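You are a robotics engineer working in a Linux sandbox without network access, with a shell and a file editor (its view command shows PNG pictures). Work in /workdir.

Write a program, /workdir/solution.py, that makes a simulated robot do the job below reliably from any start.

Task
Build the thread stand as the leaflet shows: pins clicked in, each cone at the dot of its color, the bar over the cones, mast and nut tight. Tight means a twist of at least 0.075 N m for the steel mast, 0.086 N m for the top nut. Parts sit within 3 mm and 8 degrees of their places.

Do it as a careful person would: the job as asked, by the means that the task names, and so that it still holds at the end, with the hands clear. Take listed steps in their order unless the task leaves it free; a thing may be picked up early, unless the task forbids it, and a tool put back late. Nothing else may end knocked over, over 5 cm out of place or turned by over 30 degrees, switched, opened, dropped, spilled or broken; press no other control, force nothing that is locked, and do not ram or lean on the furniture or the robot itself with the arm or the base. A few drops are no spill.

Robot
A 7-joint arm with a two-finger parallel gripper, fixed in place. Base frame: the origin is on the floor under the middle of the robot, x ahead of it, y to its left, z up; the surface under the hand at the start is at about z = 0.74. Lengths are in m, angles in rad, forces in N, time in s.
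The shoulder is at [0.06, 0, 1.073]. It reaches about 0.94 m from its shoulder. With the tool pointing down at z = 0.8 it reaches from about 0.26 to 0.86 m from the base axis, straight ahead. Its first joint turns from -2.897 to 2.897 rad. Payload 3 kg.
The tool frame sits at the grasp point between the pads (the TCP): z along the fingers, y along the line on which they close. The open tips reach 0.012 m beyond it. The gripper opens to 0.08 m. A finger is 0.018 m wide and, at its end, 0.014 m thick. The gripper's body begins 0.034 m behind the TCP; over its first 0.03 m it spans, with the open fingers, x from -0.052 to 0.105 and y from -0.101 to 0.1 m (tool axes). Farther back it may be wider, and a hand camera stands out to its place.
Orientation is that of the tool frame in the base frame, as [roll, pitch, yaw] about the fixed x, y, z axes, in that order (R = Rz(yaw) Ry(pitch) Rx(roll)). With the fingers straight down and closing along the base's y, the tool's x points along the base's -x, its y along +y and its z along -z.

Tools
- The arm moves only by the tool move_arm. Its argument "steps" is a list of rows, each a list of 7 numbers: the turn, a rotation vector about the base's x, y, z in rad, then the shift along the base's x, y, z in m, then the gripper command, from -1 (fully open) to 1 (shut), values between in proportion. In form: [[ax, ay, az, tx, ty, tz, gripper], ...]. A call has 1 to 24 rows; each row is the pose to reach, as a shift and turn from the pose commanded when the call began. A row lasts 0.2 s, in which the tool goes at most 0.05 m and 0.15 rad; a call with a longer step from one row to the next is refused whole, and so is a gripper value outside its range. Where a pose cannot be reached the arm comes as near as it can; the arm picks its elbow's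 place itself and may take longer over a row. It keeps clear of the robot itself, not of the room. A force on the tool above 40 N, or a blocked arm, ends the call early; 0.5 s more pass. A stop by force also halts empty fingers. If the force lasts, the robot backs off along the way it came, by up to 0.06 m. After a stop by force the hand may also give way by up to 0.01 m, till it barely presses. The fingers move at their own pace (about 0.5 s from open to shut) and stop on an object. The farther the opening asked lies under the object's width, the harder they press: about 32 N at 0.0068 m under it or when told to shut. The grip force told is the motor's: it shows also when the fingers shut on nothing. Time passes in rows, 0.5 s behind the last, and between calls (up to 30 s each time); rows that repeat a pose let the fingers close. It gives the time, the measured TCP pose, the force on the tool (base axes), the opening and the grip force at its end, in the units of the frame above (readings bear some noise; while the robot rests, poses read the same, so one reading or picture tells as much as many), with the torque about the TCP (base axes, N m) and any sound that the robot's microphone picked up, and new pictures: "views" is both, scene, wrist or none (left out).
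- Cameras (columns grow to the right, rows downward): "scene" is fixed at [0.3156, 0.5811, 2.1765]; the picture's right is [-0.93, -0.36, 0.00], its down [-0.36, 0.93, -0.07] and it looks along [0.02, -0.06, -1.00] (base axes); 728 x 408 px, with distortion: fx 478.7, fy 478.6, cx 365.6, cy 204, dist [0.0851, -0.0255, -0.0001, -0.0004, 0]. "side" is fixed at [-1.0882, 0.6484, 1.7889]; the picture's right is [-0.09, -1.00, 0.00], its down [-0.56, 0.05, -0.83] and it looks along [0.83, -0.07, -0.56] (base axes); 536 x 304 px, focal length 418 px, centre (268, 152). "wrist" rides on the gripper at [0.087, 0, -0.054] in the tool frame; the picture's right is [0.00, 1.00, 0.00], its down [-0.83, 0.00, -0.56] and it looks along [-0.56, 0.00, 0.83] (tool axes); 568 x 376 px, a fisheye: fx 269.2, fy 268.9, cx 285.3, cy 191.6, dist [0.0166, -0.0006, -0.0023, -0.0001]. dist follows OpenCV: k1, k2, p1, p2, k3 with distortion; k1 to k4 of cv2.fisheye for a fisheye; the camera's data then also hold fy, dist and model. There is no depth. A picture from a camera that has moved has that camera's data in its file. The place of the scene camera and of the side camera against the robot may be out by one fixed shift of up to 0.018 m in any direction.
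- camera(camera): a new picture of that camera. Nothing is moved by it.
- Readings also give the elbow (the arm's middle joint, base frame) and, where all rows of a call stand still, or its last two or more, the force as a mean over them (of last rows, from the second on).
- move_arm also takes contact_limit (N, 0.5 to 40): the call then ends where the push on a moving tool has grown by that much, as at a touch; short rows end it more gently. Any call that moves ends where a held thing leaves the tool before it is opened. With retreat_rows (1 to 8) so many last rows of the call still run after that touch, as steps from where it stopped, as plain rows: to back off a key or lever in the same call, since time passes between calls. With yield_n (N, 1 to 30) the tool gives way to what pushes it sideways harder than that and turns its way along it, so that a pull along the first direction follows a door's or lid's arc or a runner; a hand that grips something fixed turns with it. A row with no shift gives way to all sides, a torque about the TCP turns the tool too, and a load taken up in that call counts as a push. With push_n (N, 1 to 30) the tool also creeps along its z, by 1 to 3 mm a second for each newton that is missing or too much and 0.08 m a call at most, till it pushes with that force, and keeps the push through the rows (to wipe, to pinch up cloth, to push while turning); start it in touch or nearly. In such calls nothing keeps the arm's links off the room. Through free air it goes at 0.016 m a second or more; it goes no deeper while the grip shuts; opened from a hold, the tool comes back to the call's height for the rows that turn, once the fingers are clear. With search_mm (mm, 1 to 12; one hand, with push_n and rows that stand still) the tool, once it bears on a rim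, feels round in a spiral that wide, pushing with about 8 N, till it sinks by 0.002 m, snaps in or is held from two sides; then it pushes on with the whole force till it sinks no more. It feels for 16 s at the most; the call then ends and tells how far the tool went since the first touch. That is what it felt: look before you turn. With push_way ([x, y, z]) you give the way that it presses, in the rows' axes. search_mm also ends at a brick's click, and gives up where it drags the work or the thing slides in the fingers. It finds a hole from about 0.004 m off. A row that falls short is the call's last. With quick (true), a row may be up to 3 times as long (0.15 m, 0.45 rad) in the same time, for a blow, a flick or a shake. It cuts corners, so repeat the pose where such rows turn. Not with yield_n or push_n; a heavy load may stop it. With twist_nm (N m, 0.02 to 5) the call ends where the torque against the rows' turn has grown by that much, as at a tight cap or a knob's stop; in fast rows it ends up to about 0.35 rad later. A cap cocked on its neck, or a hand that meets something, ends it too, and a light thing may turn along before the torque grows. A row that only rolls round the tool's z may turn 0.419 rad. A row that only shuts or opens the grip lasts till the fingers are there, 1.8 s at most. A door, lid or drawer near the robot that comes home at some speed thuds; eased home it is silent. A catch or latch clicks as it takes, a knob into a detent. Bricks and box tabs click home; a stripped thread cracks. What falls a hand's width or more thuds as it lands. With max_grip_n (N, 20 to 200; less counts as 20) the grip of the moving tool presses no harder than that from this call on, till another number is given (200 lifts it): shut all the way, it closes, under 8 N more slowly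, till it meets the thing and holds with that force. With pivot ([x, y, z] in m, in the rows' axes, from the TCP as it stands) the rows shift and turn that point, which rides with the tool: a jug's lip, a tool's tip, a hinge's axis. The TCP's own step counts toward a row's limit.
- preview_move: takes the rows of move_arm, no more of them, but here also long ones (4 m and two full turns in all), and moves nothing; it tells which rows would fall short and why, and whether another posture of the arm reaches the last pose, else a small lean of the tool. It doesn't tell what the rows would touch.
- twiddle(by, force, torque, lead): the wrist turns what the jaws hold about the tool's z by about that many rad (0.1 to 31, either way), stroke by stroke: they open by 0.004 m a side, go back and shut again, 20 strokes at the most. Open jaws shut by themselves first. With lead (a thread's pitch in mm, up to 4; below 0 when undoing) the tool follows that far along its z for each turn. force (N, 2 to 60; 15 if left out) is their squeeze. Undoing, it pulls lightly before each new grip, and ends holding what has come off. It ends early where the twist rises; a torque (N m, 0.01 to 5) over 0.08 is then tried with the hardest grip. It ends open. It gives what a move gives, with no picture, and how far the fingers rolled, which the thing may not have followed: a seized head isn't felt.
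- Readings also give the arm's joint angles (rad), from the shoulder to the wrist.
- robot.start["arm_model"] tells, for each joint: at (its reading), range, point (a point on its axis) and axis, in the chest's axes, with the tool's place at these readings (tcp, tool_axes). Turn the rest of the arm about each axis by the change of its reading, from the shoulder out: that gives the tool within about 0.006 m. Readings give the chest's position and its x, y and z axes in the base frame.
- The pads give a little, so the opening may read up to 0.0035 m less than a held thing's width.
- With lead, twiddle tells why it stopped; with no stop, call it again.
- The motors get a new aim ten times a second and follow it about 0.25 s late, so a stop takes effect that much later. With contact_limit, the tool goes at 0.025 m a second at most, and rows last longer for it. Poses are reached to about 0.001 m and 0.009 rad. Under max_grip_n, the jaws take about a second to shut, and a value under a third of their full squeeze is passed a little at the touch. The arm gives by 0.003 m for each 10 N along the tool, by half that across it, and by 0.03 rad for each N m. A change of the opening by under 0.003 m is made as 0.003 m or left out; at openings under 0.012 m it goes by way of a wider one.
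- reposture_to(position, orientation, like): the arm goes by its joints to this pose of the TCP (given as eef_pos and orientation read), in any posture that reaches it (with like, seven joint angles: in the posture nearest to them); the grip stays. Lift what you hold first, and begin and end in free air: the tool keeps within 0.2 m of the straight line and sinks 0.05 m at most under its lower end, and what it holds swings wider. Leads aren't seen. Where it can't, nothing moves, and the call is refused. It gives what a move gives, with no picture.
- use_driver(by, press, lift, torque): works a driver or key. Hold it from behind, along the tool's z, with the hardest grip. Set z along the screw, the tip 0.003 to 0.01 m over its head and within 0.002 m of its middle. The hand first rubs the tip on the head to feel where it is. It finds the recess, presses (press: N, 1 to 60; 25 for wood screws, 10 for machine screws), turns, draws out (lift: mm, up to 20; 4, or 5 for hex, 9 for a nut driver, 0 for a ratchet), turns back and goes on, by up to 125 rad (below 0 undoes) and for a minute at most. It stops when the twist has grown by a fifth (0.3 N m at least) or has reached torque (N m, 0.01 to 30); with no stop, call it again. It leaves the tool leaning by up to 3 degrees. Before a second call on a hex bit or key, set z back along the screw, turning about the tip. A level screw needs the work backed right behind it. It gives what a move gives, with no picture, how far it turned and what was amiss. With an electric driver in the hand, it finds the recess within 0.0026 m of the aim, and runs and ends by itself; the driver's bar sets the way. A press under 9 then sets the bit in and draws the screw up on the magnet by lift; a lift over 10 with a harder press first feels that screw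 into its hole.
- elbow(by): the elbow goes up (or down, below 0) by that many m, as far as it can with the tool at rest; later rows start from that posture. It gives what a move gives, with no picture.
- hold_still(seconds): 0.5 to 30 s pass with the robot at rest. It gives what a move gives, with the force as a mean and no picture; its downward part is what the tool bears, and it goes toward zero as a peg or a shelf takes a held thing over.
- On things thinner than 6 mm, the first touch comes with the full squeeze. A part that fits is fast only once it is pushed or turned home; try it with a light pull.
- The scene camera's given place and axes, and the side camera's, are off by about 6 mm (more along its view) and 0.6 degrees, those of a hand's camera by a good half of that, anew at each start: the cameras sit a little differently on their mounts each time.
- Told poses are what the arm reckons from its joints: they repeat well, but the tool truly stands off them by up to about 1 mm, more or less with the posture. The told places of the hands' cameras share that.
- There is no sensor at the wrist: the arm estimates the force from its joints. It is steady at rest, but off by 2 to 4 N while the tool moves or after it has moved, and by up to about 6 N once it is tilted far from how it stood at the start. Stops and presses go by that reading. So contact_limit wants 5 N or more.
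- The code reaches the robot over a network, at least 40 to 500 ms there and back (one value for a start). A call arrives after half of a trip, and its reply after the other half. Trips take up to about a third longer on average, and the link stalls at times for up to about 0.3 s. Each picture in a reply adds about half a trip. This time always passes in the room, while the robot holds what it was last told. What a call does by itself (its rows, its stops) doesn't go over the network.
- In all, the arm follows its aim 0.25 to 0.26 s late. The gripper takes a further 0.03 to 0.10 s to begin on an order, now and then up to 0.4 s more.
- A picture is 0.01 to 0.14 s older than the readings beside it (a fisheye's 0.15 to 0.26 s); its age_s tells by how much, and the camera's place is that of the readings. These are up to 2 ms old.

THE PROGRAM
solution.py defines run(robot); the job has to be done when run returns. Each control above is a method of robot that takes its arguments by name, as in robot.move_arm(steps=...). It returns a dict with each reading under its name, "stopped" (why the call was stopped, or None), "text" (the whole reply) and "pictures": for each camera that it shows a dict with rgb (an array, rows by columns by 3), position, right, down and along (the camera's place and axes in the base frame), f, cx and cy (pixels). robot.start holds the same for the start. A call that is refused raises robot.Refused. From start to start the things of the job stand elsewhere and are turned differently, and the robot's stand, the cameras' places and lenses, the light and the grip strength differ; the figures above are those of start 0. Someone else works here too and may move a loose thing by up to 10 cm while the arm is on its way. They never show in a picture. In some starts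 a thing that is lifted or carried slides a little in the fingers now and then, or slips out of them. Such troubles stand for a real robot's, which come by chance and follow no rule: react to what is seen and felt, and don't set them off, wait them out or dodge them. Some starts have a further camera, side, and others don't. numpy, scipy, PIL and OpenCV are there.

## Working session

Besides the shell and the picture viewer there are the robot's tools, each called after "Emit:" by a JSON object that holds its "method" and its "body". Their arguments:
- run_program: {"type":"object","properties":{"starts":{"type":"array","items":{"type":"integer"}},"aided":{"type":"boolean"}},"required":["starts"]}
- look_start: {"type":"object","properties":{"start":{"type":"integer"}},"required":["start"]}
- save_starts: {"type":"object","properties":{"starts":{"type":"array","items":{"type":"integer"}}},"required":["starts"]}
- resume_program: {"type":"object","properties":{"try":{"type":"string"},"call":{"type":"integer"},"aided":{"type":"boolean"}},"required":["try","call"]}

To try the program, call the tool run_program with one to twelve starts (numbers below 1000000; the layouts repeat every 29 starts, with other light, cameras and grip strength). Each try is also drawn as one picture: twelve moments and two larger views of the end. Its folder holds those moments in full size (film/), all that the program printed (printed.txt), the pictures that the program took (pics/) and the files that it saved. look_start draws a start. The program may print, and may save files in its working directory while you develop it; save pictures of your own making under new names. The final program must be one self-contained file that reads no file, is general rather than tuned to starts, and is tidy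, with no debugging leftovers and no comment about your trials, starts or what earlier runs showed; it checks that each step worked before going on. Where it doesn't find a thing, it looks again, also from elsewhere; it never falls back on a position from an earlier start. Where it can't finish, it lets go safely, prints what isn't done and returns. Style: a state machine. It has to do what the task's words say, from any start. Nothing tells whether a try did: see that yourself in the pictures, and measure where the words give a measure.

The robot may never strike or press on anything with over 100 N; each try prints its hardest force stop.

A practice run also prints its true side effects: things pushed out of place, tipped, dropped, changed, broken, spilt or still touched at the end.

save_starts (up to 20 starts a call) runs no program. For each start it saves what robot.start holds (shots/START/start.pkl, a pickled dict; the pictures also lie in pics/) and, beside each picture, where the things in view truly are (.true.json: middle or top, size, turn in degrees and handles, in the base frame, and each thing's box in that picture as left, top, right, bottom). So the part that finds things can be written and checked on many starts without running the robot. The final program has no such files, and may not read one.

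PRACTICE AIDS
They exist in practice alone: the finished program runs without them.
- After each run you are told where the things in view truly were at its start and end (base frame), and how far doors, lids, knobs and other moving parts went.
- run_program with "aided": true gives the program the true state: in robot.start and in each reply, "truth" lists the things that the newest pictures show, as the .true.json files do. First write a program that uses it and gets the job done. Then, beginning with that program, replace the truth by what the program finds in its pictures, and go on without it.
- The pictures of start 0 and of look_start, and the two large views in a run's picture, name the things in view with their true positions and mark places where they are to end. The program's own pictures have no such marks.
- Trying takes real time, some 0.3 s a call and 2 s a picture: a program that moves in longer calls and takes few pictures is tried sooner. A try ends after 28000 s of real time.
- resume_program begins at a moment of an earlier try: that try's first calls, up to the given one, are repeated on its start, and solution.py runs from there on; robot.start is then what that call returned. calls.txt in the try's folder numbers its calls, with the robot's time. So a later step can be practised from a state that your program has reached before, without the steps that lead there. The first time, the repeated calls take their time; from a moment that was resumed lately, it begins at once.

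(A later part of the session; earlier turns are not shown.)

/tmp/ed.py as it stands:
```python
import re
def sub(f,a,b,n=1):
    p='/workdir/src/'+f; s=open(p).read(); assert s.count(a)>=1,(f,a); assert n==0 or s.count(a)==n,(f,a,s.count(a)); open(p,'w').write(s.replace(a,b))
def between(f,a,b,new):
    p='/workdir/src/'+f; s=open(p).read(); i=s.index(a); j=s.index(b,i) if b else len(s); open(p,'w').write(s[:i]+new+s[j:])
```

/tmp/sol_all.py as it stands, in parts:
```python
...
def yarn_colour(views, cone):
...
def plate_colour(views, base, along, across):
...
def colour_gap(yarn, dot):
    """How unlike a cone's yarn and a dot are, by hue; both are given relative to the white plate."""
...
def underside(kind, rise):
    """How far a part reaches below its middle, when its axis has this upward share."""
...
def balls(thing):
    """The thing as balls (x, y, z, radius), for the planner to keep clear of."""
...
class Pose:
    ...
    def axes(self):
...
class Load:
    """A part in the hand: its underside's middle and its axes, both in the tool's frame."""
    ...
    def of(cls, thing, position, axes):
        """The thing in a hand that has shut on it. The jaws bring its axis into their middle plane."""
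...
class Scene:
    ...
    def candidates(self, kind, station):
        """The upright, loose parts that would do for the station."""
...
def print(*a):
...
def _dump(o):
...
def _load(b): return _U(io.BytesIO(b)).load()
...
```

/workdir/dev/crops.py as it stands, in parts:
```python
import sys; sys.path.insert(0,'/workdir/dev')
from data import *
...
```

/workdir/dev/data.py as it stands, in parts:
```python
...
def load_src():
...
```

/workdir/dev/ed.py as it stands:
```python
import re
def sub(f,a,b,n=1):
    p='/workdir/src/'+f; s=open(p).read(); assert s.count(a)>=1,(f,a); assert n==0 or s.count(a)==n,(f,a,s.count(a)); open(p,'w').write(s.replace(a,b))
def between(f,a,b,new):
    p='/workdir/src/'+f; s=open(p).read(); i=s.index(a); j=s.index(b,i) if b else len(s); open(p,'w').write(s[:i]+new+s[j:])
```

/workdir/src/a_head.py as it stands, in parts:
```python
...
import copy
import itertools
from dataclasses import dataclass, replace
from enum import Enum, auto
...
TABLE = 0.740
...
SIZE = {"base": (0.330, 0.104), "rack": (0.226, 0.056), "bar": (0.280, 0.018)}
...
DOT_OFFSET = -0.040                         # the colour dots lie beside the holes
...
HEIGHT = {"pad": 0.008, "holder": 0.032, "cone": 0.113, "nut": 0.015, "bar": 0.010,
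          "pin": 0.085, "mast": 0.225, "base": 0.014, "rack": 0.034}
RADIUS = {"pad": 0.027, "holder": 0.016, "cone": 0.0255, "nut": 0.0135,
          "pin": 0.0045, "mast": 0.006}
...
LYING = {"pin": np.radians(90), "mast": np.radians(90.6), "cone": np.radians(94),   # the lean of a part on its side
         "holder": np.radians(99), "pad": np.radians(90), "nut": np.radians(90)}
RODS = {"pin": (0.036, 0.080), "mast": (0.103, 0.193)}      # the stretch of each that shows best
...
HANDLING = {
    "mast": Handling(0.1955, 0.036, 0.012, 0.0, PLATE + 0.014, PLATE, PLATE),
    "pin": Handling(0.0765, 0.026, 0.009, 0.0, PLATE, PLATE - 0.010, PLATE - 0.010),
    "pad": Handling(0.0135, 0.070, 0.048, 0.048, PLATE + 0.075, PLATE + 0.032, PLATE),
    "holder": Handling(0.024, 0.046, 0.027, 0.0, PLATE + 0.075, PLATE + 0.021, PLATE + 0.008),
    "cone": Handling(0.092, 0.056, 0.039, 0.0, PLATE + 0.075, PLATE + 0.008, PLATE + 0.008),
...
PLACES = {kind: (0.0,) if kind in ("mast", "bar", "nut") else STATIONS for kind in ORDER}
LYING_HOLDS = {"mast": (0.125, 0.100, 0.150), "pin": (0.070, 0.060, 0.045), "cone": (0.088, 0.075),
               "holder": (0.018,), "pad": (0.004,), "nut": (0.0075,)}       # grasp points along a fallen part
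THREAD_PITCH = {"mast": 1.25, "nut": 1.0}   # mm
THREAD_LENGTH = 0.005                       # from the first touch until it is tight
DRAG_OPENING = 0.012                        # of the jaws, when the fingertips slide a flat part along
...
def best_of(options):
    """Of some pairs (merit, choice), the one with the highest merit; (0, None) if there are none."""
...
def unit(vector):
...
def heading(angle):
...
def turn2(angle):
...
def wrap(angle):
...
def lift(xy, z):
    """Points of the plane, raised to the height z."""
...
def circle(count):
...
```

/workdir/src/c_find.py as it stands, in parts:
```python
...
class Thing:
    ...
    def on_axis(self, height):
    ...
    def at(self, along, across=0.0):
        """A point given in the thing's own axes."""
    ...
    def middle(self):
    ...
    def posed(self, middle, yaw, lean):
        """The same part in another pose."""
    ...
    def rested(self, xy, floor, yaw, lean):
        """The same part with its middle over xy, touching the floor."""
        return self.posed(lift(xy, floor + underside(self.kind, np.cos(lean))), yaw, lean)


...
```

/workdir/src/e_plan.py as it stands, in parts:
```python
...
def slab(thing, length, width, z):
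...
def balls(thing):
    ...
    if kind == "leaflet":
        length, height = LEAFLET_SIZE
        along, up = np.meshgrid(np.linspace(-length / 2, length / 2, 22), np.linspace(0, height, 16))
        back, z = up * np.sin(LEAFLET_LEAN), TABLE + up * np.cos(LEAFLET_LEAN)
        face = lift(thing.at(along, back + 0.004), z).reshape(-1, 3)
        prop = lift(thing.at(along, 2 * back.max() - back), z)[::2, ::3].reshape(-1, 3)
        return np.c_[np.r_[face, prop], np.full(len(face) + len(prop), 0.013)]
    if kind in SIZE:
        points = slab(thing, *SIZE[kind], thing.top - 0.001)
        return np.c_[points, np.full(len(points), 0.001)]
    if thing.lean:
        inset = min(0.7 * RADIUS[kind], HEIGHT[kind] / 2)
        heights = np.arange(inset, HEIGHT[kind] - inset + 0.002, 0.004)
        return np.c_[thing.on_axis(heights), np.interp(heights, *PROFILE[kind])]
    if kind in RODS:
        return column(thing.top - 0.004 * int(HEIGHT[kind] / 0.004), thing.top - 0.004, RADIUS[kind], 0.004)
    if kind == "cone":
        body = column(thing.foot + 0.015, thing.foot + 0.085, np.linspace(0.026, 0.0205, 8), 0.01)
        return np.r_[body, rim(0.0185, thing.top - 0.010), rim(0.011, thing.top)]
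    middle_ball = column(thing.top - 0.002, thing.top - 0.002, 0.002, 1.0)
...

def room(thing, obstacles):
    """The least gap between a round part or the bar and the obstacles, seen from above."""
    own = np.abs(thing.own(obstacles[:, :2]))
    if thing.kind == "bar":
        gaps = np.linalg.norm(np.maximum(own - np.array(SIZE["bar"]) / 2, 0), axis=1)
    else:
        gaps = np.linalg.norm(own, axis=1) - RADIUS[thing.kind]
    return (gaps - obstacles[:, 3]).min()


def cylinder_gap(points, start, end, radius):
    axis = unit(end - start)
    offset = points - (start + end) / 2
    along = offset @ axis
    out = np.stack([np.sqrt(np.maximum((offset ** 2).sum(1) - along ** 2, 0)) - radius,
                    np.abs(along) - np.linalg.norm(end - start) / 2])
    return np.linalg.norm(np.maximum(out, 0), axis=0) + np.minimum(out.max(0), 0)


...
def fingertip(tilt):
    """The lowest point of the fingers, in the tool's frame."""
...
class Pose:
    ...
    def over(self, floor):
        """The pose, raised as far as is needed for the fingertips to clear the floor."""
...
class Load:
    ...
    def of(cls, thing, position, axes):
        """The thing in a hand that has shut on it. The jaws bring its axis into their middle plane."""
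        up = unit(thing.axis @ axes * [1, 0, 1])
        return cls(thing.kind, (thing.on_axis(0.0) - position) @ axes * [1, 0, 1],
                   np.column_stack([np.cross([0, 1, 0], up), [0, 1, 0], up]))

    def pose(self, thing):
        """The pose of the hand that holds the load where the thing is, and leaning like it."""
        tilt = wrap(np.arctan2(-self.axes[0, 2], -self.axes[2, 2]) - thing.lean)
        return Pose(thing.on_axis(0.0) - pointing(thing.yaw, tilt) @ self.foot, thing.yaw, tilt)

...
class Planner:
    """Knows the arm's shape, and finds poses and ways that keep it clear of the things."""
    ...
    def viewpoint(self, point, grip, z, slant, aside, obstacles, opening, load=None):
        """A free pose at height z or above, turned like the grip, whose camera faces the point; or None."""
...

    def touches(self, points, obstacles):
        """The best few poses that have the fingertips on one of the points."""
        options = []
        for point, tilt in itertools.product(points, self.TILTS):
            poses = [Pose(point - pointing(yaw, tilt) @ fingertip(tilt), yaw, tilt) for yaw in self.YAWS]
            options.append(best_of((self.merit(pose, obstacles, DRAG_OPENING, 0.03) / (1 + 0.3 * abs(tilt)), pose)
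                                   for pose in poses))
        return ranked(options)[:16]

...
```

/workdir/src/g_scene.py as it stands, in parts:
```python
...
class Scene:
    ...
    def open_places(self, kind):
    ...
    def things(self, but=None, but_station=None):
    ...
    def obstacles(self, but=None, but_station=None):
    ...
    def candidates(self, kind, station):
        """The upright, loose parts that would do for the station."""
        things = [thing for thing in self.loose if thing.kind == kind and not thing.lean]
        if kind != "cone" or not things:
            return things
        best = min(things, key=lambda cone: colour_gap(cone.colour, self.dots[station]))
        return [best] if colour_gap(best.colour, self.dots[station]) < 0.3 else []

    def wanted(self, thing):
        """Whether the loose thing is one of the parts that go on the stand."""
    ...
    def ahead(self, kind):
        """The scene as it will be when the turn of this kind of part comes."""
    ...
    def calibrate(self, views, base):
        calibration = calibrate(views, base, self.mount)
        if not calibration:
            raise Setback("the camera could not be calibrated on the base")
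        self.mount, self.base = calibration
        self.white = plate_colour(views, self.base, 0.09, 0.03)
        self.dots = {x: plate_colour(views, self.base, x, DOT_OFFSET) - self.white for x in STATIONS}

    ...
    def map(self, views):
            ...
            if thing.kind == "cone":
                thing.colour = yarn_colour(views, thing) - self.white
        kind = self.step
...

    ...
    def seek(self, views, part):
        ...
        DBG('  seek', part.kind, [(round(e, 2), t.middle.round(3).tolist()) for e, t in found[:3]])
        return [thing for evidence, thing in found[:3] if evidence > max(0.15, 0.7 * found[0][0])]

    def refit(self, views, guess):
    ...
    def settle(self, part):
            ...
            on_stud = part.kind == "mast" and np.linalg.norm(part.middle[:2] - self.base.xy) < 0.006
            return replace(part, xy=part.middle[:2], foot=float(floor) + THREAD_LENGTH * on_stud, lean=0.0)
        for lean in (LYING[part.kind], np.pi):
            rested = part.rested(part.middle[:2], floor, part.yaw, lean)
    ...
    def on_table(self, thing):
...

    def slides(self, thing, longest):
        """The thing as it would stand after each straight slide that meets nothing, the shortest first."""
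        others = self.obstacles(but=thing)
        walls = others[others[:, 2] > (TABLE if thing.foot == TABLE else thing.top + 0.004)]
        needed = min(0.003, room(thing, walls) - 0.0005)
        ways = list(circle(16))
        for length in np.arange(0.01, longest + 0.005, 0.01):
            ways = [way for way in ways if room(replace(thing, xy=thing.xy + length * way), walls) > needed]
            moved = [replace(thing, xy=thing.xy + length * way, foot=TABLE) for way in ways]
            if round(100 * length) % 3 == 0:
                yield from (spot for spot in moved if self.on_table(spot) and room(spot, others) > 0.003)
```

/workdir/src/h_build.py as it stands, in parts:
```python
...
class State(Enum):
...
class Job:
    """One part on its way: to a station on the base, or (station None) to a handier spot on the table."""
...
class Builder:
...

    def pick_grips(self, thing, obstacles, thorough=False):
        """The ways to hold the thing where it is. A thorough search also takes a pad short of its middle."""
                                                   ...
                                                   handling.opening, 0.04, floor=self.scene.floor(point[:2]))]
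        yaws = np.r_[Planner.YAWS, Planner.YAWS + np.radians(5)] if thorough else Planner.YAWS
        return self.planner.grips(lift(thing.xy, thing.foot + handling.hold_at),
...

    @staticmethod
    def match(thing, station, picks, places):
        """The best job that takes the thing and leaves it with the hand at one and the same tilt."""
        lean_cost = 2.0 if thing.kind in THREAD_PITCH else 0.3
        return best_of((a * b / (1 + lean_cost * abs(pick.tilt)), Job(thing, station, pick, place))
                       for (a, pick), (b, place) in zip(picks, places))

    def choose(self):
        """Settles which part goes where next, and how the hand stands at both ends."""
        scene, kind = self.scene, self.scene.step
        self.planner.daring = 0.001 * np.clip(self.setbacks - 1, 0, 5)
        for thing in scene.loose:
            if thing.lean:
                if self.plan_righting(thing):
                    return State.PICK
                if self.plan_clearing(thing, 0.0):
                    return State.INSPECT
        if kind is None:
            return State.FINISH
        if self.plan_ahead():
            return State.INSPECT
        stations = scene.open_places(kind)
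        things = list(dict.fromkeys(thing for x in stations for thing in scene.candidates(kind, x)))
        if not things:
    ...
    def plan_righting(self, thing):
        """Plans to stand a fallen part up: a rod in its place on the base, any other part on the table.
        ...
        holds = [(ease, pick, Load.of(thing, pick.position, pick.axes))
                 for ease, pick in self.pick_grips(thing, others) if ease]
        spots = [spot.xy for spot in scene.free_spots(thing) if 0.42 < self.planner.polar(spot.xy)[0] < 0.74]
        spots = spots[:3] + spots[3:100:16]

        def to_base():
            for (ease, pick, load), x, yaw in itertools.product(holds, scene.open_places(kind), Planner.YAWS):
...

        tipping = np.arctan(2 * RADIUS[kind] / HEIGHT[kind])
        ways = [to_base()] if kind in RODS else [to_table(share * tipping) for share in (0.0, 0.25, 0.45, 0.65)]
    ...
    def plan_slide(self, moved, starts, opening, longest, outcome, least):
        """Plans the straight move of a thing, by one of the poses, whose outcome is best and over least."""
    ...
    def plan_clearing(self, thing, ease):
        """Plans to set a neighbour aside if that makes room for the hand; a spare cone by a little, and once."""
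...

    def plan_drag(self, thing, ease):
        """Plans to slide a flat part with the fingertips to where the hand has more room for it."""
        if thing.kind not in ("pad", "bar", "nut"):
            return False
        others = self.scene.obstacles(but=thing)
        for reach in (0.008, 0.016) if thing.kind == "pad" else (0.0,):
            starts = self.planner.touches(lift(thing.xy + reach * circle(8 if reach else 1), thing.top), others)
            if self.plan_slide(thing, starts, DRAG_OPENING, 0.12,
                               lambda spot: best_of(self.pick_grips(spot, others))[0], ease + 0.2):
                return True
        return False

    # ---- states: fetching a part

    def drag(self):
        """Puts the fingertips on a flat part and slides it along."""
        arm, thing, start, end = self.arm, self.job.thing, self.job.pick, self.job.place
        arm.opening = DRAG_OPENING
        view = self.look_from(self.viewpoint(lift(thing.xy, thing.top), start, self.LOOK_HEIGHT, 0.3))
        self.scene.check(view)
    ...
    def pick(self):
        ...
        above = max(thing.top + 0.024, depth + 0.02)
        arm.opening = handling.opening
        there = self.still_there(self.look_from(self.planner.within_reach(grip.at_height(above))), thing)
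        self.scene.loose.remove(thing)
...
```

```bash
cd /workdir && ls -la --time-style=full-iso /tmp/e?.py src/*.py | cut -c24-; find runs -name '*_wrist.png' | wc -l; grep -n "c = copy.copy(b.scene)" src/z_debug.py; cat dev/brief.py dev/tend.py; for r in 035_start16 035_start20 035_start22; do python3 dev/tend.py $r | grep -i "cone" | head -12; echo; done
```

```text
t 14407 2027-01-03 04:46:58.815813186 +0000 /tmp/e1.py
t 12311 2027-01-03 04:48:00.580303680 +0000 /tmp/e2.py
t  1032 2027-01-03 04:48:45.692305582 +0000 /tmp/e3.py
t  2434 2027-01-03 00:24:20.784864162 +0000 /tmp/e4.py
t 10705 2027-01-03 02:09:00.095901278 +0000 /tmp/e5.py
t   331 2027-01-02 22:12:59.175303994 +0000 /tmp/ed.py
t  5815 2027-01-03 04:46:58.846945719 +0000 src/a_head.py
t  4908 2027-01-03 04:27:04.428989835 +0000 src/b_view.py
t  8127 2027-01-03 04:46:58.846468728 +0000 src/c_find.py
t 11363 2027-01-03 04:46:58.847033639 +0000 src/d_measure.py
t  6859 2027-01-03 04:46:58.847333849 +0000 src/d_seek.py
t 17243 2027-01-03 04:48:45.715228697 +0000 src/e_plan.py
t  7186 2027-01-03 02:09:00.210730145 +0000 src/f_arm.py
t 17278 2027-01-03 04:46:58.848175130 +0000 src/g_scene.py
t 40526 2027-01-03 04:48:45.716378028 +0000 src/h_build.py
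t  6330 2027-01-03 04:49:31.082524856 +0000 src/z_debug.py
0
90:        c = copy.copy(b.scene); c.kit = []; c.fitted = []; c.map([v for _, v in b.tour]); b.scene.kit = c.loose
# usage: brief.py RUNPREFIX... : the noteworthy lines of debug.txt
import sys,glob,re
for pre in sys.argv[1:]:
  for r in sorted(glob.glob(f'/workdir/runs/{pre}*')):
    print('---',r.split('/')[-1]); job=''; shown=False; lastjob=None; n=0
    for l in open(r+'/debug.txt'):
        l=l.rstrip()
        if l.startswith('=='):
            job=l; shown=' None ' in l
            if shown: print(job[3:90])
            continue
        if 'held thing left' in l and 'pad' in job and l.strip().startswith('!!'): continue
        if re.match(r'\s*(>>>|!!|search|lost|\*\* (?!unwo)|touch|dragged|there False)',l) or 'skew' in l and abs(float(l.split()[-1]))>2.5:
            if not shown and job: print(job[3:70]); shown=True
            n=n+1 if job==lastjob else 0; lastjob=job
            if n<9 or "built" in l or "Not done" in l: print("  ",l.strip()[:115])
            last=l
# last truth of each thing that is not standing plainly on the table
import sys,glob,json
def last(run):
    r=glob.glob(f'/workdir/runs/{run}*')[0]; L=[json.loads(l) for l in open(r+'/truth.jsonl')]
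    n=L[-1][0]; T={}
    for p,t in L:
        if p>n-16: T[(t['name'],round(t['centre'][0]/0.01),round(t['centre'][1]/0.01))]=t
    return list(T.values())
if __name__=='__main__':
  for run in sys.argv[1:]:
    print(run)
    for t in last(run):
        if t['tilt']>1 and 'leaflet' not in t['name'] or abs(t['foot_top_z'][0]-0.74)>0.002 and abs(t['foot_top_z'][0]-0.746)>0.002 or 'mast' in t['name'] or 'nut' in t['name']: print('  ',t['name'],t['centre'],t['size'],'yaw',t['yaw'],'tilt',t['tilt'],t['foot_top_z'])
   red thread cone [0.804, 0.079, 0.762] [0.051, 0.051, 0.113] yaw 96.0 tilt 95 [0.731, 0.793]

   red thread cone [0.608, 0.314, 0.762] [0.051, 0.051, 0.113] yaw 67.0 tilt 95 [0.725, 0.799]

   red thread cone [0.692, 0.18, 0.761] [0.051, 0.051, 0.113] yaw 117.0 tilt 94 [0.726, 0.797]
```

```bash
cd /workdir && cat > /tmp/e6.py <<'EOF'
import sys; sys.path.insert(0,'/workdir/dev')
from ed import *
G='g_scene.py'
sub(G,'''        best = min(things, key=lambda cone: colour_gap(cone.colour, self.dots[station]))
        return [best] if colour_gap(best.colour, self.dots[station]) < 0.3 else []
''','''        gaps = [colour_gap(cone.colour - self.white, self.dots[station] - self.white) for cone in things]
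        return [things[np.argmin(gaps)]] if min(gaps) < 0.3 else []
''')
sub(G,'plate_colour(views, self.base, x, DOT_OFFSET) - self.white for','plate_colour(views, self.base, x, DOT_OFFSET) for')
sub(G,'yarn_colour(views, thing) - self.white','yarn_colour(views, thing)')
sub(G,'''        return [thing for evidence, thing in found[:3] if evidence > max(0.15, 0.7 * found[0][0])]
''','''        guesses = []
        for evidence, guess in found:
            apart = all(np.linalg.norm(guess.middle - other.middle) > 0.025 for other in guesses)
            if apart and evidence > max(0.15, 0.6 * found[0][0]):
                guesses.append(guess)
        return guesses[:3]
''')
EOF
python3 /tmp/e6.py; cat dev/draw.py; cat > dev/right2.py <<'EOF'
import sys,time,re; sys.path.insert(0,'/workdir/dev')
from crops import *
S=load_src(); ims=[]
def top(S,sc,c=(0.55,0.35),half=0.42,px=700):
    im=np.full((px,px,3),255,np.uint8); k=px/2/half
    for t in sorted(sc.things(),key=lambda t:t.foot if t.kind!='leaflet' else 0):
        for x,y,z,r in S.balls(t):
            cv2.circle(im,(int(px/2-(y-c[1])*k),int(px/2-(x-c[0])*k)),max(1,int(r*k)),(0,0,255) if t.origin else (200,200,200) if t.kind=='leaflet' else (90,90,90),1)
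    return im
if __name__=='__main__':
  for run in sys.argv[1:]:
    B=S._load(pickle.load(open(f'/tmp/{run}.pkl','rb'))); ims.append(top(S,B.scene))
  cv2.imwrite('v/a.png',np.vstack([np.hstack(ims[:2]),np.hstack(ims[2:])]))
EOF
python3 dev/right2.py 035_start16 035_start20 035_start21 035_start22
```

```text
import cv2,numpy as np
def draw(S,B,poses=(),size=430):
    im=np.full((size,size,3),255,np.uint8); k=size/1.25
    f=lambda xy:(int((xy[0]+0.2)*k),int(size-(xy[1]+0.15)*k))
    for r in (0.4,0.79,0.87): cv2.circle(im,f(B.planner.shoulder),int(r*k),(220,220,220),1)
    for t in B.scene.things():
        col={'cone':(0,160,0),'pad':(0,0,255),'holder':(120,120,120),'nut':(255,0,255),'rack':(0,120,200),'leaflet':(200,200,0),'base':(180,220,230)}.get(t.kind,(0,0,0))
        if t.kind=='cone' and t.colour is not None and not np.any(t.colour): col=(255,0,0)
        for b in S.balls(t): cv2.circle(im,f(b),max(1,int(b[3]*k*(0.2 if t.kind=='leaflet' else 1))),col,1)
    for p in poses:
        for bx in S.hand_boxes(0.05):
            c=np.array(np.meshgrid(*bx)).reshape(3,-1).T@p.axes.T+p.position
            cv2.polylines(im,[cv2.convexHull(np.array([f(x) for x in c]))],True,(255,120,0),1)
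    return im
```

View /workdir/v/a.png

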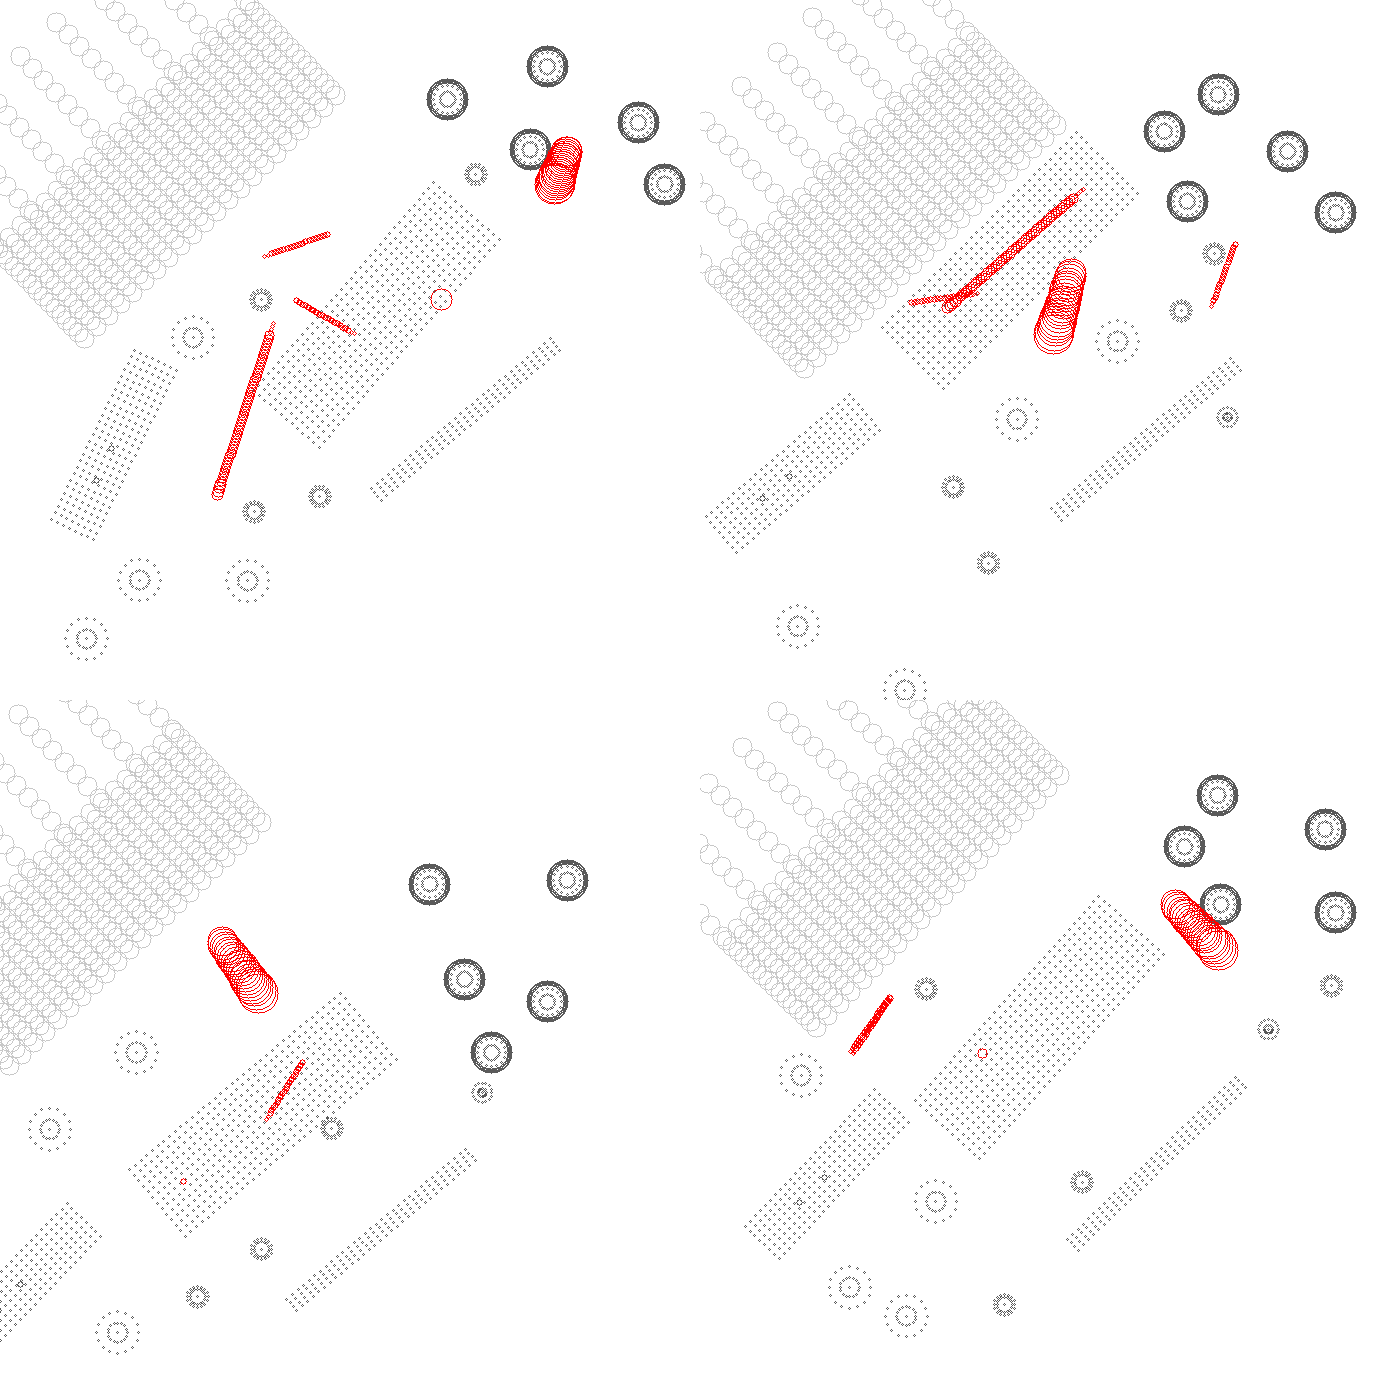

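```bash
cd /workdir && cat > /tmp/e7.py <<'EOF'
import sys; sys.path.insert(0,'/workdir/dev')
from ed import *
H='h_build.py'; G='g_scene.py'; E='e_plan.py'
sub('a_head.py','''LYING_HOLDS = {"mast": (0.125, 0.100, 0.150), "pin": (0.070, 0.060, 0.045), "cone": (0.088, 0.075),
               "holder": (0.018,), "pad": (0.004,), "nut": (0.0075,)}       # grasp points along a fallen part
''','''LYING_HOLDS = {     # grasp points along a fallen part
    "mast": (0.125, 0.100, 0.145, 0.075), "pin": (0.072, 0.060, 0.045, 0.020), "cone": (0.088, 0.075),
    "holder": (0.018,), "pad": (0.004,), "nut": (0.0075,),
}
''')
sub(E,'''        points = slab(thing, *SIZE[kind], thing.top - 0.001)
        return np.c_[points, np.full(len(points), 0.001)]
''','''        points = slab(thing, *SIZE[kind], thing.top - 0.001)
        stud = [[*thing.xy, HANDLING["mast"].entry - 0.004, 0.005]] * (kind == "base")
        return np.array([*np.c_[points, np.full(len(points), 0.001)], *stud])
''')
between(E,'def room(','def cylinder_gap','''def room(thing, obstacles):
    """The least gap between a part and the obstacles, seen from above."""
    own = thing.own(obstacles[:, :2])
    if thing.kind == "bar":
        gaps = np.linalg.norm(np.maximum(np.abs(own) - np.array(SIZE["bar"]) / 2, 0), axis=1)
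    else:
        own[:, 0] -= np.clip(own[:, 0], 0, HEIGHT[thing.kind] * np.sin(thing.lean))
        gaps = np.linalg.norm(own, axis=1) - RADIUS[thing.kind]
    return (gaps - obstacles[:, 3]).min()


''')
sub(E,'''    def touches(self, points, obstacles):''','''    def touches(self, points, yaws, obstacles):''')
sub(E,'''fingertip(tilt), yaw, tilt) for yaw in self.YAWS]''','''fingertip(tilt), yaw, tilt) for yaw in yaws]''')
between(G,'    def slides',None,'''    def slides(self, thing, longest):
        """The thing as it would rest after each straight slide that meets nothing, the shortest first."""
        others = self.obstacles(but=thing)
        walls = others[others[:, 2] > self.floor(thing.middle[:2])]
        rolls = thing.kind != "pad" and np.sin(thing.lean) > 0.5
        needed = min(0.003, room(thing, walls) - (0.004 if rolls else 0.0005))
        ways = list(heading(thing.yaw + np.array([0.0, np.pi])) if rolls else circle(16))
        for length in np.arange(0.01, longest + 0.005, 0.01):
            ways = [way for way in ways if room(replace(thing, xy=thing.xy + length * way), walls) > needed]
            moved = [thing.rested(thing.middle[:2] + length * way, TABLE, thing.yaw, LYING[thing.kind] if rolls else 0.0)
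                     for way in ways]
            if round(100 * length) % 3 == 0:
                yield from (spot for spot in moved if self.on_table(spot) and room(spot, others) > needed)
''')
sub('c_find.py','''        return self.posed(lift(xy, floor + underside(self.kind, np.cos(lean))), yaw, lean)
''','''        if not lean:
            return replace(self, xy=xy, foot=floor, yaw=yaw, lean=0.0)
        return self.posed(lift(xy, floor + underside(self.kind, np.cos(lean))), yaw, lean)
''')
sub(G,'''            return replace(part, xy=part.middle[:2], foot=float(floor) + THREAD_LENGTH * on_stud, lean=0.0)
''','''            return part.rested(part.middle[:2], floor + THREAD_LENGTH * on_stud, 0.0, 0.0)
''')
between(H,'    def pick_grips','''        yaws = np.r_[Planner.YAWS''','''    @staticmethod
    def opening(thing, yaw):
        """How wide the jaws are, to pass round the thing with the hand at that yaw."""
        return HANDLING[thing.kind].opening + 0.028 * abs(np.sin(thing.lean) * np.sin(yaw - thing.yaw))

    def lying_grips(self, thing, obstacles):
        """The ways to hold a fallen part. A rod may be taken aslant if it has room to swing as the jaws shut."""
        grips, everything = [], np.r_[obstacles, balls(thing)]
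        for point, turn in itertools.product(thing.on_axis(LYING_HOLDS[thing.kind]), np.radians(np.arange(-90, 90, 15))):
            floor, slant = self.scene.floor(point[:2]), abs(np.sin(thing.lean) * np.sin(turn))
            swung = replace(thing, xy=point[:2] + turn2(turn) @ (thing.xy - point[:2]), yaw=thing.yaw + turn)
            if slant < 0.09 or thing.kind in RODS and slant < 0.75 and room(swung, obstacles[obstacles[:, 2] > floor]) > 0:
                for yaw in (swung.yaw, swung.yaw + np.pi):
                    found = self.planner.grips(point, [yaw], everything, self.opening(thing, yaw), 0.04, floor=floor)
                    grips += [((1 - slant) * merit, pose) for merit, pose in found if merit]
        return grips

    def pick_grips(self, thing, obstacles, thorough=False):
        """The ways to hold the thing where it is. A thorough search also takes a pad short of its middle."""
        if thing.lean:
            return self.lying_grips(thing, obstacles)
        handling = HANDLING[thing.kind]
''')
sub(H,'''                 for ease, pick in self.pick_grips(thing, others) if ease]
''','''                 for ease, pick in sorted(self.lying_grips(thing, others), key=lambda grip: -grip[0])]
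''')
between(H,'''        def to_base():''','''        tipping = ''','''        def able(lean):
            """The easiest holds with which the hand can give the part that lean."""
            return [hold for hold in holds if abs(hold[2].pose(replace(thing, lean=lean)).tilt) < self.STEEPEST][:24]

        def to_base():
            for (ease, pick, load), x, yaw in itertools.product(able(0.0), scene.open_places(kind), Planner.YAWS):
                place = load.pose(Thing(kind, scene.base.at(x), yaw, handling.release))
                merit = self.planner.merit(place, others, handling.opening, 0.05)
                yield ease * merit * np.cos(place.tilt), Job(thing, x, pick, place)

        def to_table(lean):
            for sign, (rank, xy), yaw in itertools.product((1, -1), enumerate(spots), Planner.YAWS[::3]):
                onward = Pose(lift(xy, TABLE + 0.03), yaw + np.pi * (sign < 0), -0.6)
                handy = self.planner.merit(onward, others, handling.opening, 0.04) ** 2 if lean > 1.5 else 1.0
                for ease, pick, load in able(sign * lean) if handy else ():
                    place = load.pose(thing.rested(xy, TABLE, yaw, sign * lean)).over(TABLE)
                    merit = self.planner.merit(place, others, handling.opening, 0.04, load=load)
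                    yield ease * merit * handy * 0.93 ** rank, Job(thing, None, pick, place)

''')
sub(H,'''        def able(lean):''','''        @functools.cache
        def able(lean):''')
sub('a_head.py','import itertools\n','import functools\nimport itertools\n')
sub(H,'''                if self.plan_clearing(thing, 0.0):
                    return State.INSPECT
        if kind''','''                if self.plan_clearing(thing, 0.0):
                    return State.INSPECT
                if self.plan_drag(thing, 0.0):
                    return State.DRAG
        if kind''')
between(H,'    def plan_drag','    # ---- states: fetching','''    def plan_drag(self, thing, ease):
        """Plans to slide a flat or lying part with the fingertips to where the hand has more room for it."""
        others, yaws = self.scene.obstacles(but=thing), thing.yaw + Planner.YAWS
        if thing.lean:
            crest = balls(thing)[[len(balls(thing)) // 2]]
            targets = [lift(crest[:, :2], np.minimum(crest[:, 2] + crest[:, 3], thing.top))]
        elif thing.kind == "pad":
            targets = [lift(thing.xy + reach * circle(8), thing.top) for reach in (0.008, 0.016)]
        else:
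            targets = [lift([thing.xy], thing.top)] * (thing.kind in ("bar", "nut"))
        if thing.kind in RODS:
            yaws = thing.yaw + np.array([-np.pi, np.pi]) / 2
        return any(self.plan_slide(thing, self.planner.touches(points, yaws, others), DRAG_OPENING, 0.24 if thing.lean else 0.12,
                                   lambda spot: best_of(self.pick_grips(spot, others))[0], ease + 0.2) for points in targets)

''')
sub(H,'''        arm.opening = handling.opening
        there''','''        arm.opening = self.opening(thing, grip.yaw)
        there''')
sub(H,'self.viewpoint(lift(thing.xy, thing.top), start, self.LOOK_HEIGHT, 0.3)','self.viewpoint(thing.middle, start, self.LOOK_HEIGHT, 0.3)')
between(E,'        up = unit(thing.axis @ axes','    def pose(self, thing)','''        axis, foot = thing.axis @ axes, (thing.on_axis(0.0) - position) @ axes
        up, held_at = unit(axis * [1, 0, 1]), -foot @ axis
        return cls(thing.kind, (foot + held_at * axis) * [1, 0, 1] - held_at * up,
                   np.column_stack([np.cross([0, 1, 0], up), [0, 1, 0], up]))

''')
EOF
python3 /tmp/e7.py; python3 --version; cat > dev/right3.py <<'EOF'
import sys,time,re; sys.path.insert(0,'/workdir/dev')
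from crops import *
S=load_src()
# random single drops in saved scenes: what is planned
rng=np.random.default_rng(int(sys.argv[1])); S.CHOSEN=lambda *a:None
for run in ('035_start16','035_start20','035_start21','035_start22'):
  for kind in sys.argv[2:]:
    B=S._load(pickle.load(open(f'/tmp/{run}.pkl','rb'))); sc=B.scene
    for t in sc.kit:
        if t.kind=='cone': t.colour=t.colour+sc.white
    sc.dots={x:c+sc.white for x,c in sc.dots.items()}
    sc.loose=[S.replace(t) for t in sc.kit]; B.scene=sc=sc.ahead(kind); B.foreseen=list(sc.loose)
    part=[t for t in sc.loose if t.kind==kind and sc.wanted(t)][0]; sc.loose.remove(part)
    for _ in range(1000):
        s=rng.uniform(0,1); xy=part.xy*(1-s)+s*sc.base.xy+rng.normal(0,0.06,2); fl=float(sc.floor(xy))
        t=S.replace(part,origin=part).rested(xy,fl,rng.uniform(-3.14,3.14),S.LYING[kind] if kind!='nut' else np.pi); o=sc.obstacles()
        if fl<0.77 and S.room(t,o[o[:,2]>fl])>0 and sc.on_table(t): break
    sc.loose.append(t); t0=time.time()
    how='right' if B.plan_righting(t) else 'clear' if B.plan_clearing(t,0.0) else 'drag' if B.plan_drag(t,0.0) else 'NONE'
    j=B.job; o=o[o[:,2]>fl]
    print(run[-2:],kind,xy.round(2),'floor',fl,'room %.0f'%(1e3*S.room(t,o)),how,'' if how=='NONE' else (j.station,np.degrees([j.pick.tilt,j.place.tilt,S.wrap(j.pick.yaw-t.yaw)]).round().tolist()),'%.0fs'%(time.time()-t0),flush=True)
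EOF
export OMP_NUM_THREADS=1; (python3 dev/right3.py 1 pin pin pin mast mast > /tmp/o1.txt 2>&1 &  python3 dev/right3.py 2 cone cone holder nut > /tmp/o2.txt 2>&1; wait; cat /tmp/o1.txt /tmp/o2.txt)
```

```text
Python 3.13.15
16 pin [0.56 0.48] floor 0.74 room 5 right (None, [-25.0, -25.0, -180.0]) 7s
16 pin [0.52 0.48] floor 0.74 room 12 right (None, [-4.0, -4.0, 0.0]) 7s
16 pin [0.5  0.51] floor 0.74 room 1 right (None, [8.0, 8.0, -180.0]) 16s
16 mast [0.51 0.37] floor 0.754 room 28 right (0.0, [-25.0, 66.0, 0.0]) 3s
16 mast [0.51 0.44] floor 0.754 room 25 right (0.0, [-25.0, 66.0, 0.0]) 3s
20 pin [0.67 0.48] floor 0.74 room 0 NONE  5s
20 pin [0.55 0.59] floor 0.74 room 5 NONE  8s
20 pin [0.59 0.5 ] floor 0.754 room 28 right (None, [12.0, 12.0, -30.0]) 5s
20 mast [0.63 0.48] floor 0.754 room 27 NONE  10s
20 mast [0.57 0.43] floor 0.754 room 2 right (0.0, [-35.0, 56.0, -30.0]) 2s
21 pin [0.42 0.49] floor 0.754 room 35 right (0.055, [-40.0, 50.0, 45.0]) 3s
21 pin [0.4  0.47] floor 0.754 room 66 right (None, [-20.0, -20.0, -180.0]) 5s
21 pin [0.41 0.49] floor 0.754 room 15 right (None, [-8.0, -8.0, 0.0]) 7s
21 mast [0.46 0.43] floor 0.754 room 11 right (0.0, [-30.0, 61.0, 0.0]) 3s
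21 mast [0.28 0.6 ] floor 0.74 room 5 right (0.0, [-30.0, 61.0, 15.0]) 2s
22 pin [0.57 0.31] floor 0.754 room 19 right (None, [-4.0, -4.0, -180.0]) 3s
22 pin [0.55 0.53] floor 0.74 room 24 right (None, [-12.0, -12.0, 0.0]) 9s
22 pin [0.45 0.5 ] floor 0.74 room 3 right (None, [-4.0, -4.0, -180.0]) 2s
22 mast [0.47 0.46] floor 0.754 room 9 right (0.0, [-25.0, 66.0, 0.0]) 3s
22 mast [0.25 0.73] floor 0.74 room 17 right (0.0, [-25.0, 66.0, 0.0]) 3s
16 cone [0.6  0.15] floor 0.74 room 18 right (None, [-45.0, 49.0, 0.0]) 2s
16 cone [0.71 0.03] floor 0.74 room 7 NONE  7s
16 holder [0.58 0.43] floor 0.74 room 6 drag (None, [-20.0, -20.0, 70.0]) 6s
16 nut [0.52 0.12] floor 0.74 room 132 right (None, [20.0, -47.0, -60.0]) 18s
20 cone [0.67 0.24] floor 0.74 room 6 right (None, [4.0, 4.0, 0.0]) 1s
20 cone [0.62 0.24] floor 0.74 room 61 right (None, [-35.0, 59.0, 0.0]) 4s
20 holder [0.55 0.37] floor 0.74 room 12 drag (None, [0.0, 0.0, 40.0]) 8s
20 nut [0.52 0.39] floor 0.74 room 31 right (None, [-45.0, 22.0, 30.0]) 11s
21 cone [0.52 0.25] floor 0.74 room 10 right (None, [-8.0, -8.0, 0.0]) 1s
21 cone [0.53 0.23] floor 0.74 room 1 clear (None, [4.0, 4.0, 149.0]) 11s
21 holder [0.37 0.42] floor 0.74 room 20 right (None, [-8.0, -8.0, -180.0]) 1s
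21 nut [0.61 0.49] floor 0.74 room 60 drag (None, [-16.0, -16.0, -30.0]) 19s
22 cone [0.65 0.15] floor 0.74 room 6 right (None, [-25.0, 63.0, 0.0]) 1s
22 cone [0.51 0.28] floor 0.74 room 3 right (None, [-40.0, 54.0, 0.0]) 4s
22 holder [0.45 0.3 ] floor 0.74 room 42 right (None, [-12.0, -12.0, -180.0]) 4s
22 nut [0.49 0.25] floor 0.74 room 72 right (None, [20.0, -47.0, 165.0]) 22s
```

```bash
cd /workdir && cat > dev/right3.py <<'EOF'
import sys,time,re; sys.path.insert(0,'/workdir/dev')
from right2 import *
# random single drops in saved scenes: what is planned
rng=np.random.default_rng(int(sys.argv[1])); S.CHOSEN=lambda *a:None; ims=[]
def scenes():
    for run in ('035_start16','035_start20','035_start21','035_start22'):
        def make(run=run):
            B=S._load(pickle.load(open(f'/tmp/{run}.pkl','rb'))); sc=B.scene
            for t in sc.kit:
                if t.kind=='cone': t.colour=t.colour+sc.white
            sc.dots={x:c+sc.white for x,c in sc.dots.items()}; return B
        yield run,make
def step(B,t):
    sc=B.scene
    for d in (0,0.002,0.005):
        B.planner.daring=d
        how='right' if B.plan_righting(t) else 'clear' if B.plan_clearing(t,0.0) else 'drag' if B.plan_drag(t,0.0) else 'NONE'
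        if how!='NONE': break
    else: return how,None
    j=B.job; txt=how+('(d%d)'%(d*1e3) if d else '')+str(np.degrees([j.pick.tilt,j.place.tilt,S.wrap(j.pick.yaw-t.yaw)]).round().astype(int).tolist())
    if how!='right':
        o=j.thing; n=o.rested(o.middle[:2]+(j.place.position-j.pick.position)[:2],S.TABLE,o.yaw,o.lean); sc.loose[sc.loose.index(o)]=n
        return txt,n if o is t else t
    if j.station is not None: return txt+'BASE',None
    L=S.Load.of(t,j.pick.position,j.pick.axes); ax=j.place.axes@L.axes[:,2]; mid=j.place.position+j.place.axes@L.foot+ax*S.HEIGHT[t.kind]/2
    if ax[2]>0.5: return txt+'UP%.0f'%np.degrees(np.arccos(min(ax[2],1))),None
    n=t.rested(mid[:2],S.TABLE,np.arctan2(ax[1],ax[0]),S.LYING[t.kind]); sc.loose[sc.loose.index(t)]=n
    return txt,n
for run,make in scenes():
  for kind in sys.argv[2:]:
    B=make(); sc=B.scene
    sc.loose=[S.replace(t) for t in sc.kit]; B.scene=sc=sc.ahead(kind); B.foreseen=list(sc.loose)
    for k in range(rng.integers(len(S.PLACES[kind]))):
        x=sc.open_places(kind)[0]; sc.loose.remove(sc.candidates(kind,x)[0]); sc.fitted.append((kind,x))
    part=[t for t in sc.loose if t.kind==kind and sc.wanted(t)][0]; sc.loose.remove(part)
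    for _ in range(1000):
        s=rng.uniform(0,1); xy=part.xy*(1-s)+s*sc.base.xy+rng.normal(0,0.05,2); fl=float(sc.floor(xy))
        t=S.replace(part,origin=part).rested(xy,fl,rng.uniform(-3.14,3.14),S.LYING[kind] if kind!='nut' else np.pi); o=sc.obstacles()
        if fl<0.77 and S.room(t,o[o[:,2]>fl])>0 and sc.on_table(t): break
    sc.loose.append(t); t0=time.time(); o=o[o[:,2]>fl]; out=[run[-2:],kind,xy.round(2),fl,'room %.0f'%(1e3*S.room(t,o))]
    for k in range(4):
        txt,t=step(B,t); out.append(txt)
        if t is None: break
    if t is not None or txt=='NONE': ims.append(top(S,sc,xy,0.25,330)); pickle.dump(S._dump(B),open(f'/tmp/hard{sys.argv[1]}_{len(ims)}.pkl','wb'))
    print(*out,'%.0fs'%(time.time()-t0),flush=True)
ims+=[np.zeros((330,330,3),np.uint8)]*(5-len(ims)%5)
cv2.imwrite(f'v/h{sys.argv[1]}.png',np.vstack([np.hstack(ims[i:i+5]) for i in range(0,len(ims),5)]))
EOF
export OMP_NUM_THREADS=1; (python3 dev/right3.py 1 pin pin pin pin mast mast > /tmp/o1.txt 2>&1 &  python3 dev/right3.py 2 cone cone holder nut > /tmp/o2.txt 2>&1; wait; cat /tmp/o1.txt /tmp/o2.txt); python3 -c "
import cv2,numpy as np; cv2.imwrite('v/a.png',np.vstack([cv2.imread('v/h1.png'),cv2.imread('v/h2.png')]))"
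```

```text
16 pin [0.6  0.27] 0.754 room 2 right[-40, 50, 0]BASE 6s
16 pin [0.47 0.53] 0.74 room 14 right[-12, -12, 0] right[-40, 50, 0]BASE 15s
16 pin [0.6  0.35] 0.754 room 3 right[-40, 50, 30]BASE 7s
16 pin [0.66 0.4 ] 0.74 room 18 right[-25, -25, 0] right[-40, 50, 0]BASE 19s
16 mast [0.53 0.49] 0.74 room 6 right[-12, -12, -45] right[-25, 66, 0]BASE 8s
16 mast [0.49 0.42] 0.754 room 8 right[-25, 66, 0]BASE 3s
20 pin [0.57 0.49] 0.754 room 30 right[-8, -8, 0] right[-40, 50, 0]BASE 12s
20 pin [0.56 0.49] 0.754 room 37 right[8, 8, -180] right[-40, 50, 0]BASE 13s
20 pin [0.67 0.43] 0.754 room 15 right(d2)[-30, -30, -180] right[-35, 55, 0]BASE 24s
20 pin [0.51 0.56] 0.74 room 15 right[-4, -4, 0] right[-35, 55, -15]BASE 12s
20 mast [0.51 0.48] 0.754 room 11 right[-25, 66, 0]BASE 3s
20 mast [0.63 0.42] 0.754 room 1 right[-20, -20, -180] right[-25, 66, 0]BASE 9s
21 pin [0.41 0.51] 0.754 room 4 right[-40, 50, 30]BASE 2s
21 pin [0.4  0.48] 0.754 room 30 right[-16, -16, -150] right[-35, 55, -15]BASE 9s
21 pin [0.28 0.6 ] 0.74 room 7 right[-12, -12, 0] right[-40, 50, 0]BASE 22s
21 pin [0.33 0.62] 0.74 room 10 right[-40, 50, 45]BASE 4s
21 mast [0.35 0.75] 0.74 room 21 drag(d5)[-8, -8, -90] right[-30, 61, 0]BASE 26s
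21 mast [0.16 0.95] 0.74 room 14 NONE 3s
22 pin [0.56 0.32] 0.754 room 11 right[-16, -16, -165] right[-40, 50, 0]BASE 9s
22 pin [0.52 0.43] 0.754 room 3 right[-20, -20, -180] right[-35, 55, 0]BASE 9s
22 pin [0.52 0.36] 0.754 room 3 right[-4, -4, -150] right[-35, 55, 0]BASE 7s
22 pin [0.52 0.41] 0.754 room 64 right[-35, 55, 0]BASE 7s
22 mast [0.27 0.72] 0.74 room 21 right[-25, 66, 0]BASE 3s
22 mast [0.29 0.71] 0.74 room 15 right[-25, 66, 0]BASE 2s
16 cone [0.75 0.14] 0.74 room 43 right[-4, -4, 0] right[-30, 64, 0]UP0 3s
16 cone [0.74 0.1 ] 0.74 room 34 right[-30, 58, 0]UP6 1s
16 holder [0.74 0.17] 0.74 room 10 clear[8, 8, 166] right[-8, -8, -180] right[-45, 25, 0]UP29 10s
16 nut [0.53 0.25] 0.74 room 28 right[-45, 22, 60] right[-40, 23, 0]UP27 17s
20 cone [0.72 0.11] 0.74 room 22 right[-4, -4, 0] right[-30, 64, 0]UP0 4s
20 cone [0.78 0.22] 0.74 room 11 clear[16, 16, 135] right[26, -62, -180]UP6 4s
20 holder [0.35 0.42] 0.74 room 9 right[-20, -20, -180] right[-45, 25, 0]UP29 11s
20 nut [0.49 0.34] 0.74 room 88 right[20, -47, 15] right[-40, 23, 0]UP27 33s
21 cone [0.56 0.51] 0.74 room 14 drag(d5)[12, 12, 70] right[-4, -4, 0] right[-30, 64, 0]UP0 19s
21 cone [0.56 0.27] 0.74 room 6 drag[-4, -4, -80] right[20, -63, -180]UP11 12s
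21 holder [0.36 0.44] 0.74 room 12 right[-40, -40, -180] right[-45, 25, 0]UP29 8s
21 nut [0.49 0.21] 0.74 room 84 right[20, -47, -60] right[-40, 23, 0]UP27 17s
22 cone [0.6 0.2] 0.74 room 13 right[-40, 54, 0]UP0 3s
22 cone [0.75 0.08] 0.74 room 15 clear[-16, -16, -158] right[0, 0, -180] right[-40, 54, 0]UP0 7s
22 holder [0.43 0.37] 0.74 room 13 drag[-4, -4, 140] right[20, -50, -180]UP29 9s
22 nut [0.62 0.15] 0.74 room 66 right[20, -47, -120] right[-40, 23, 0]UP27 34s
```

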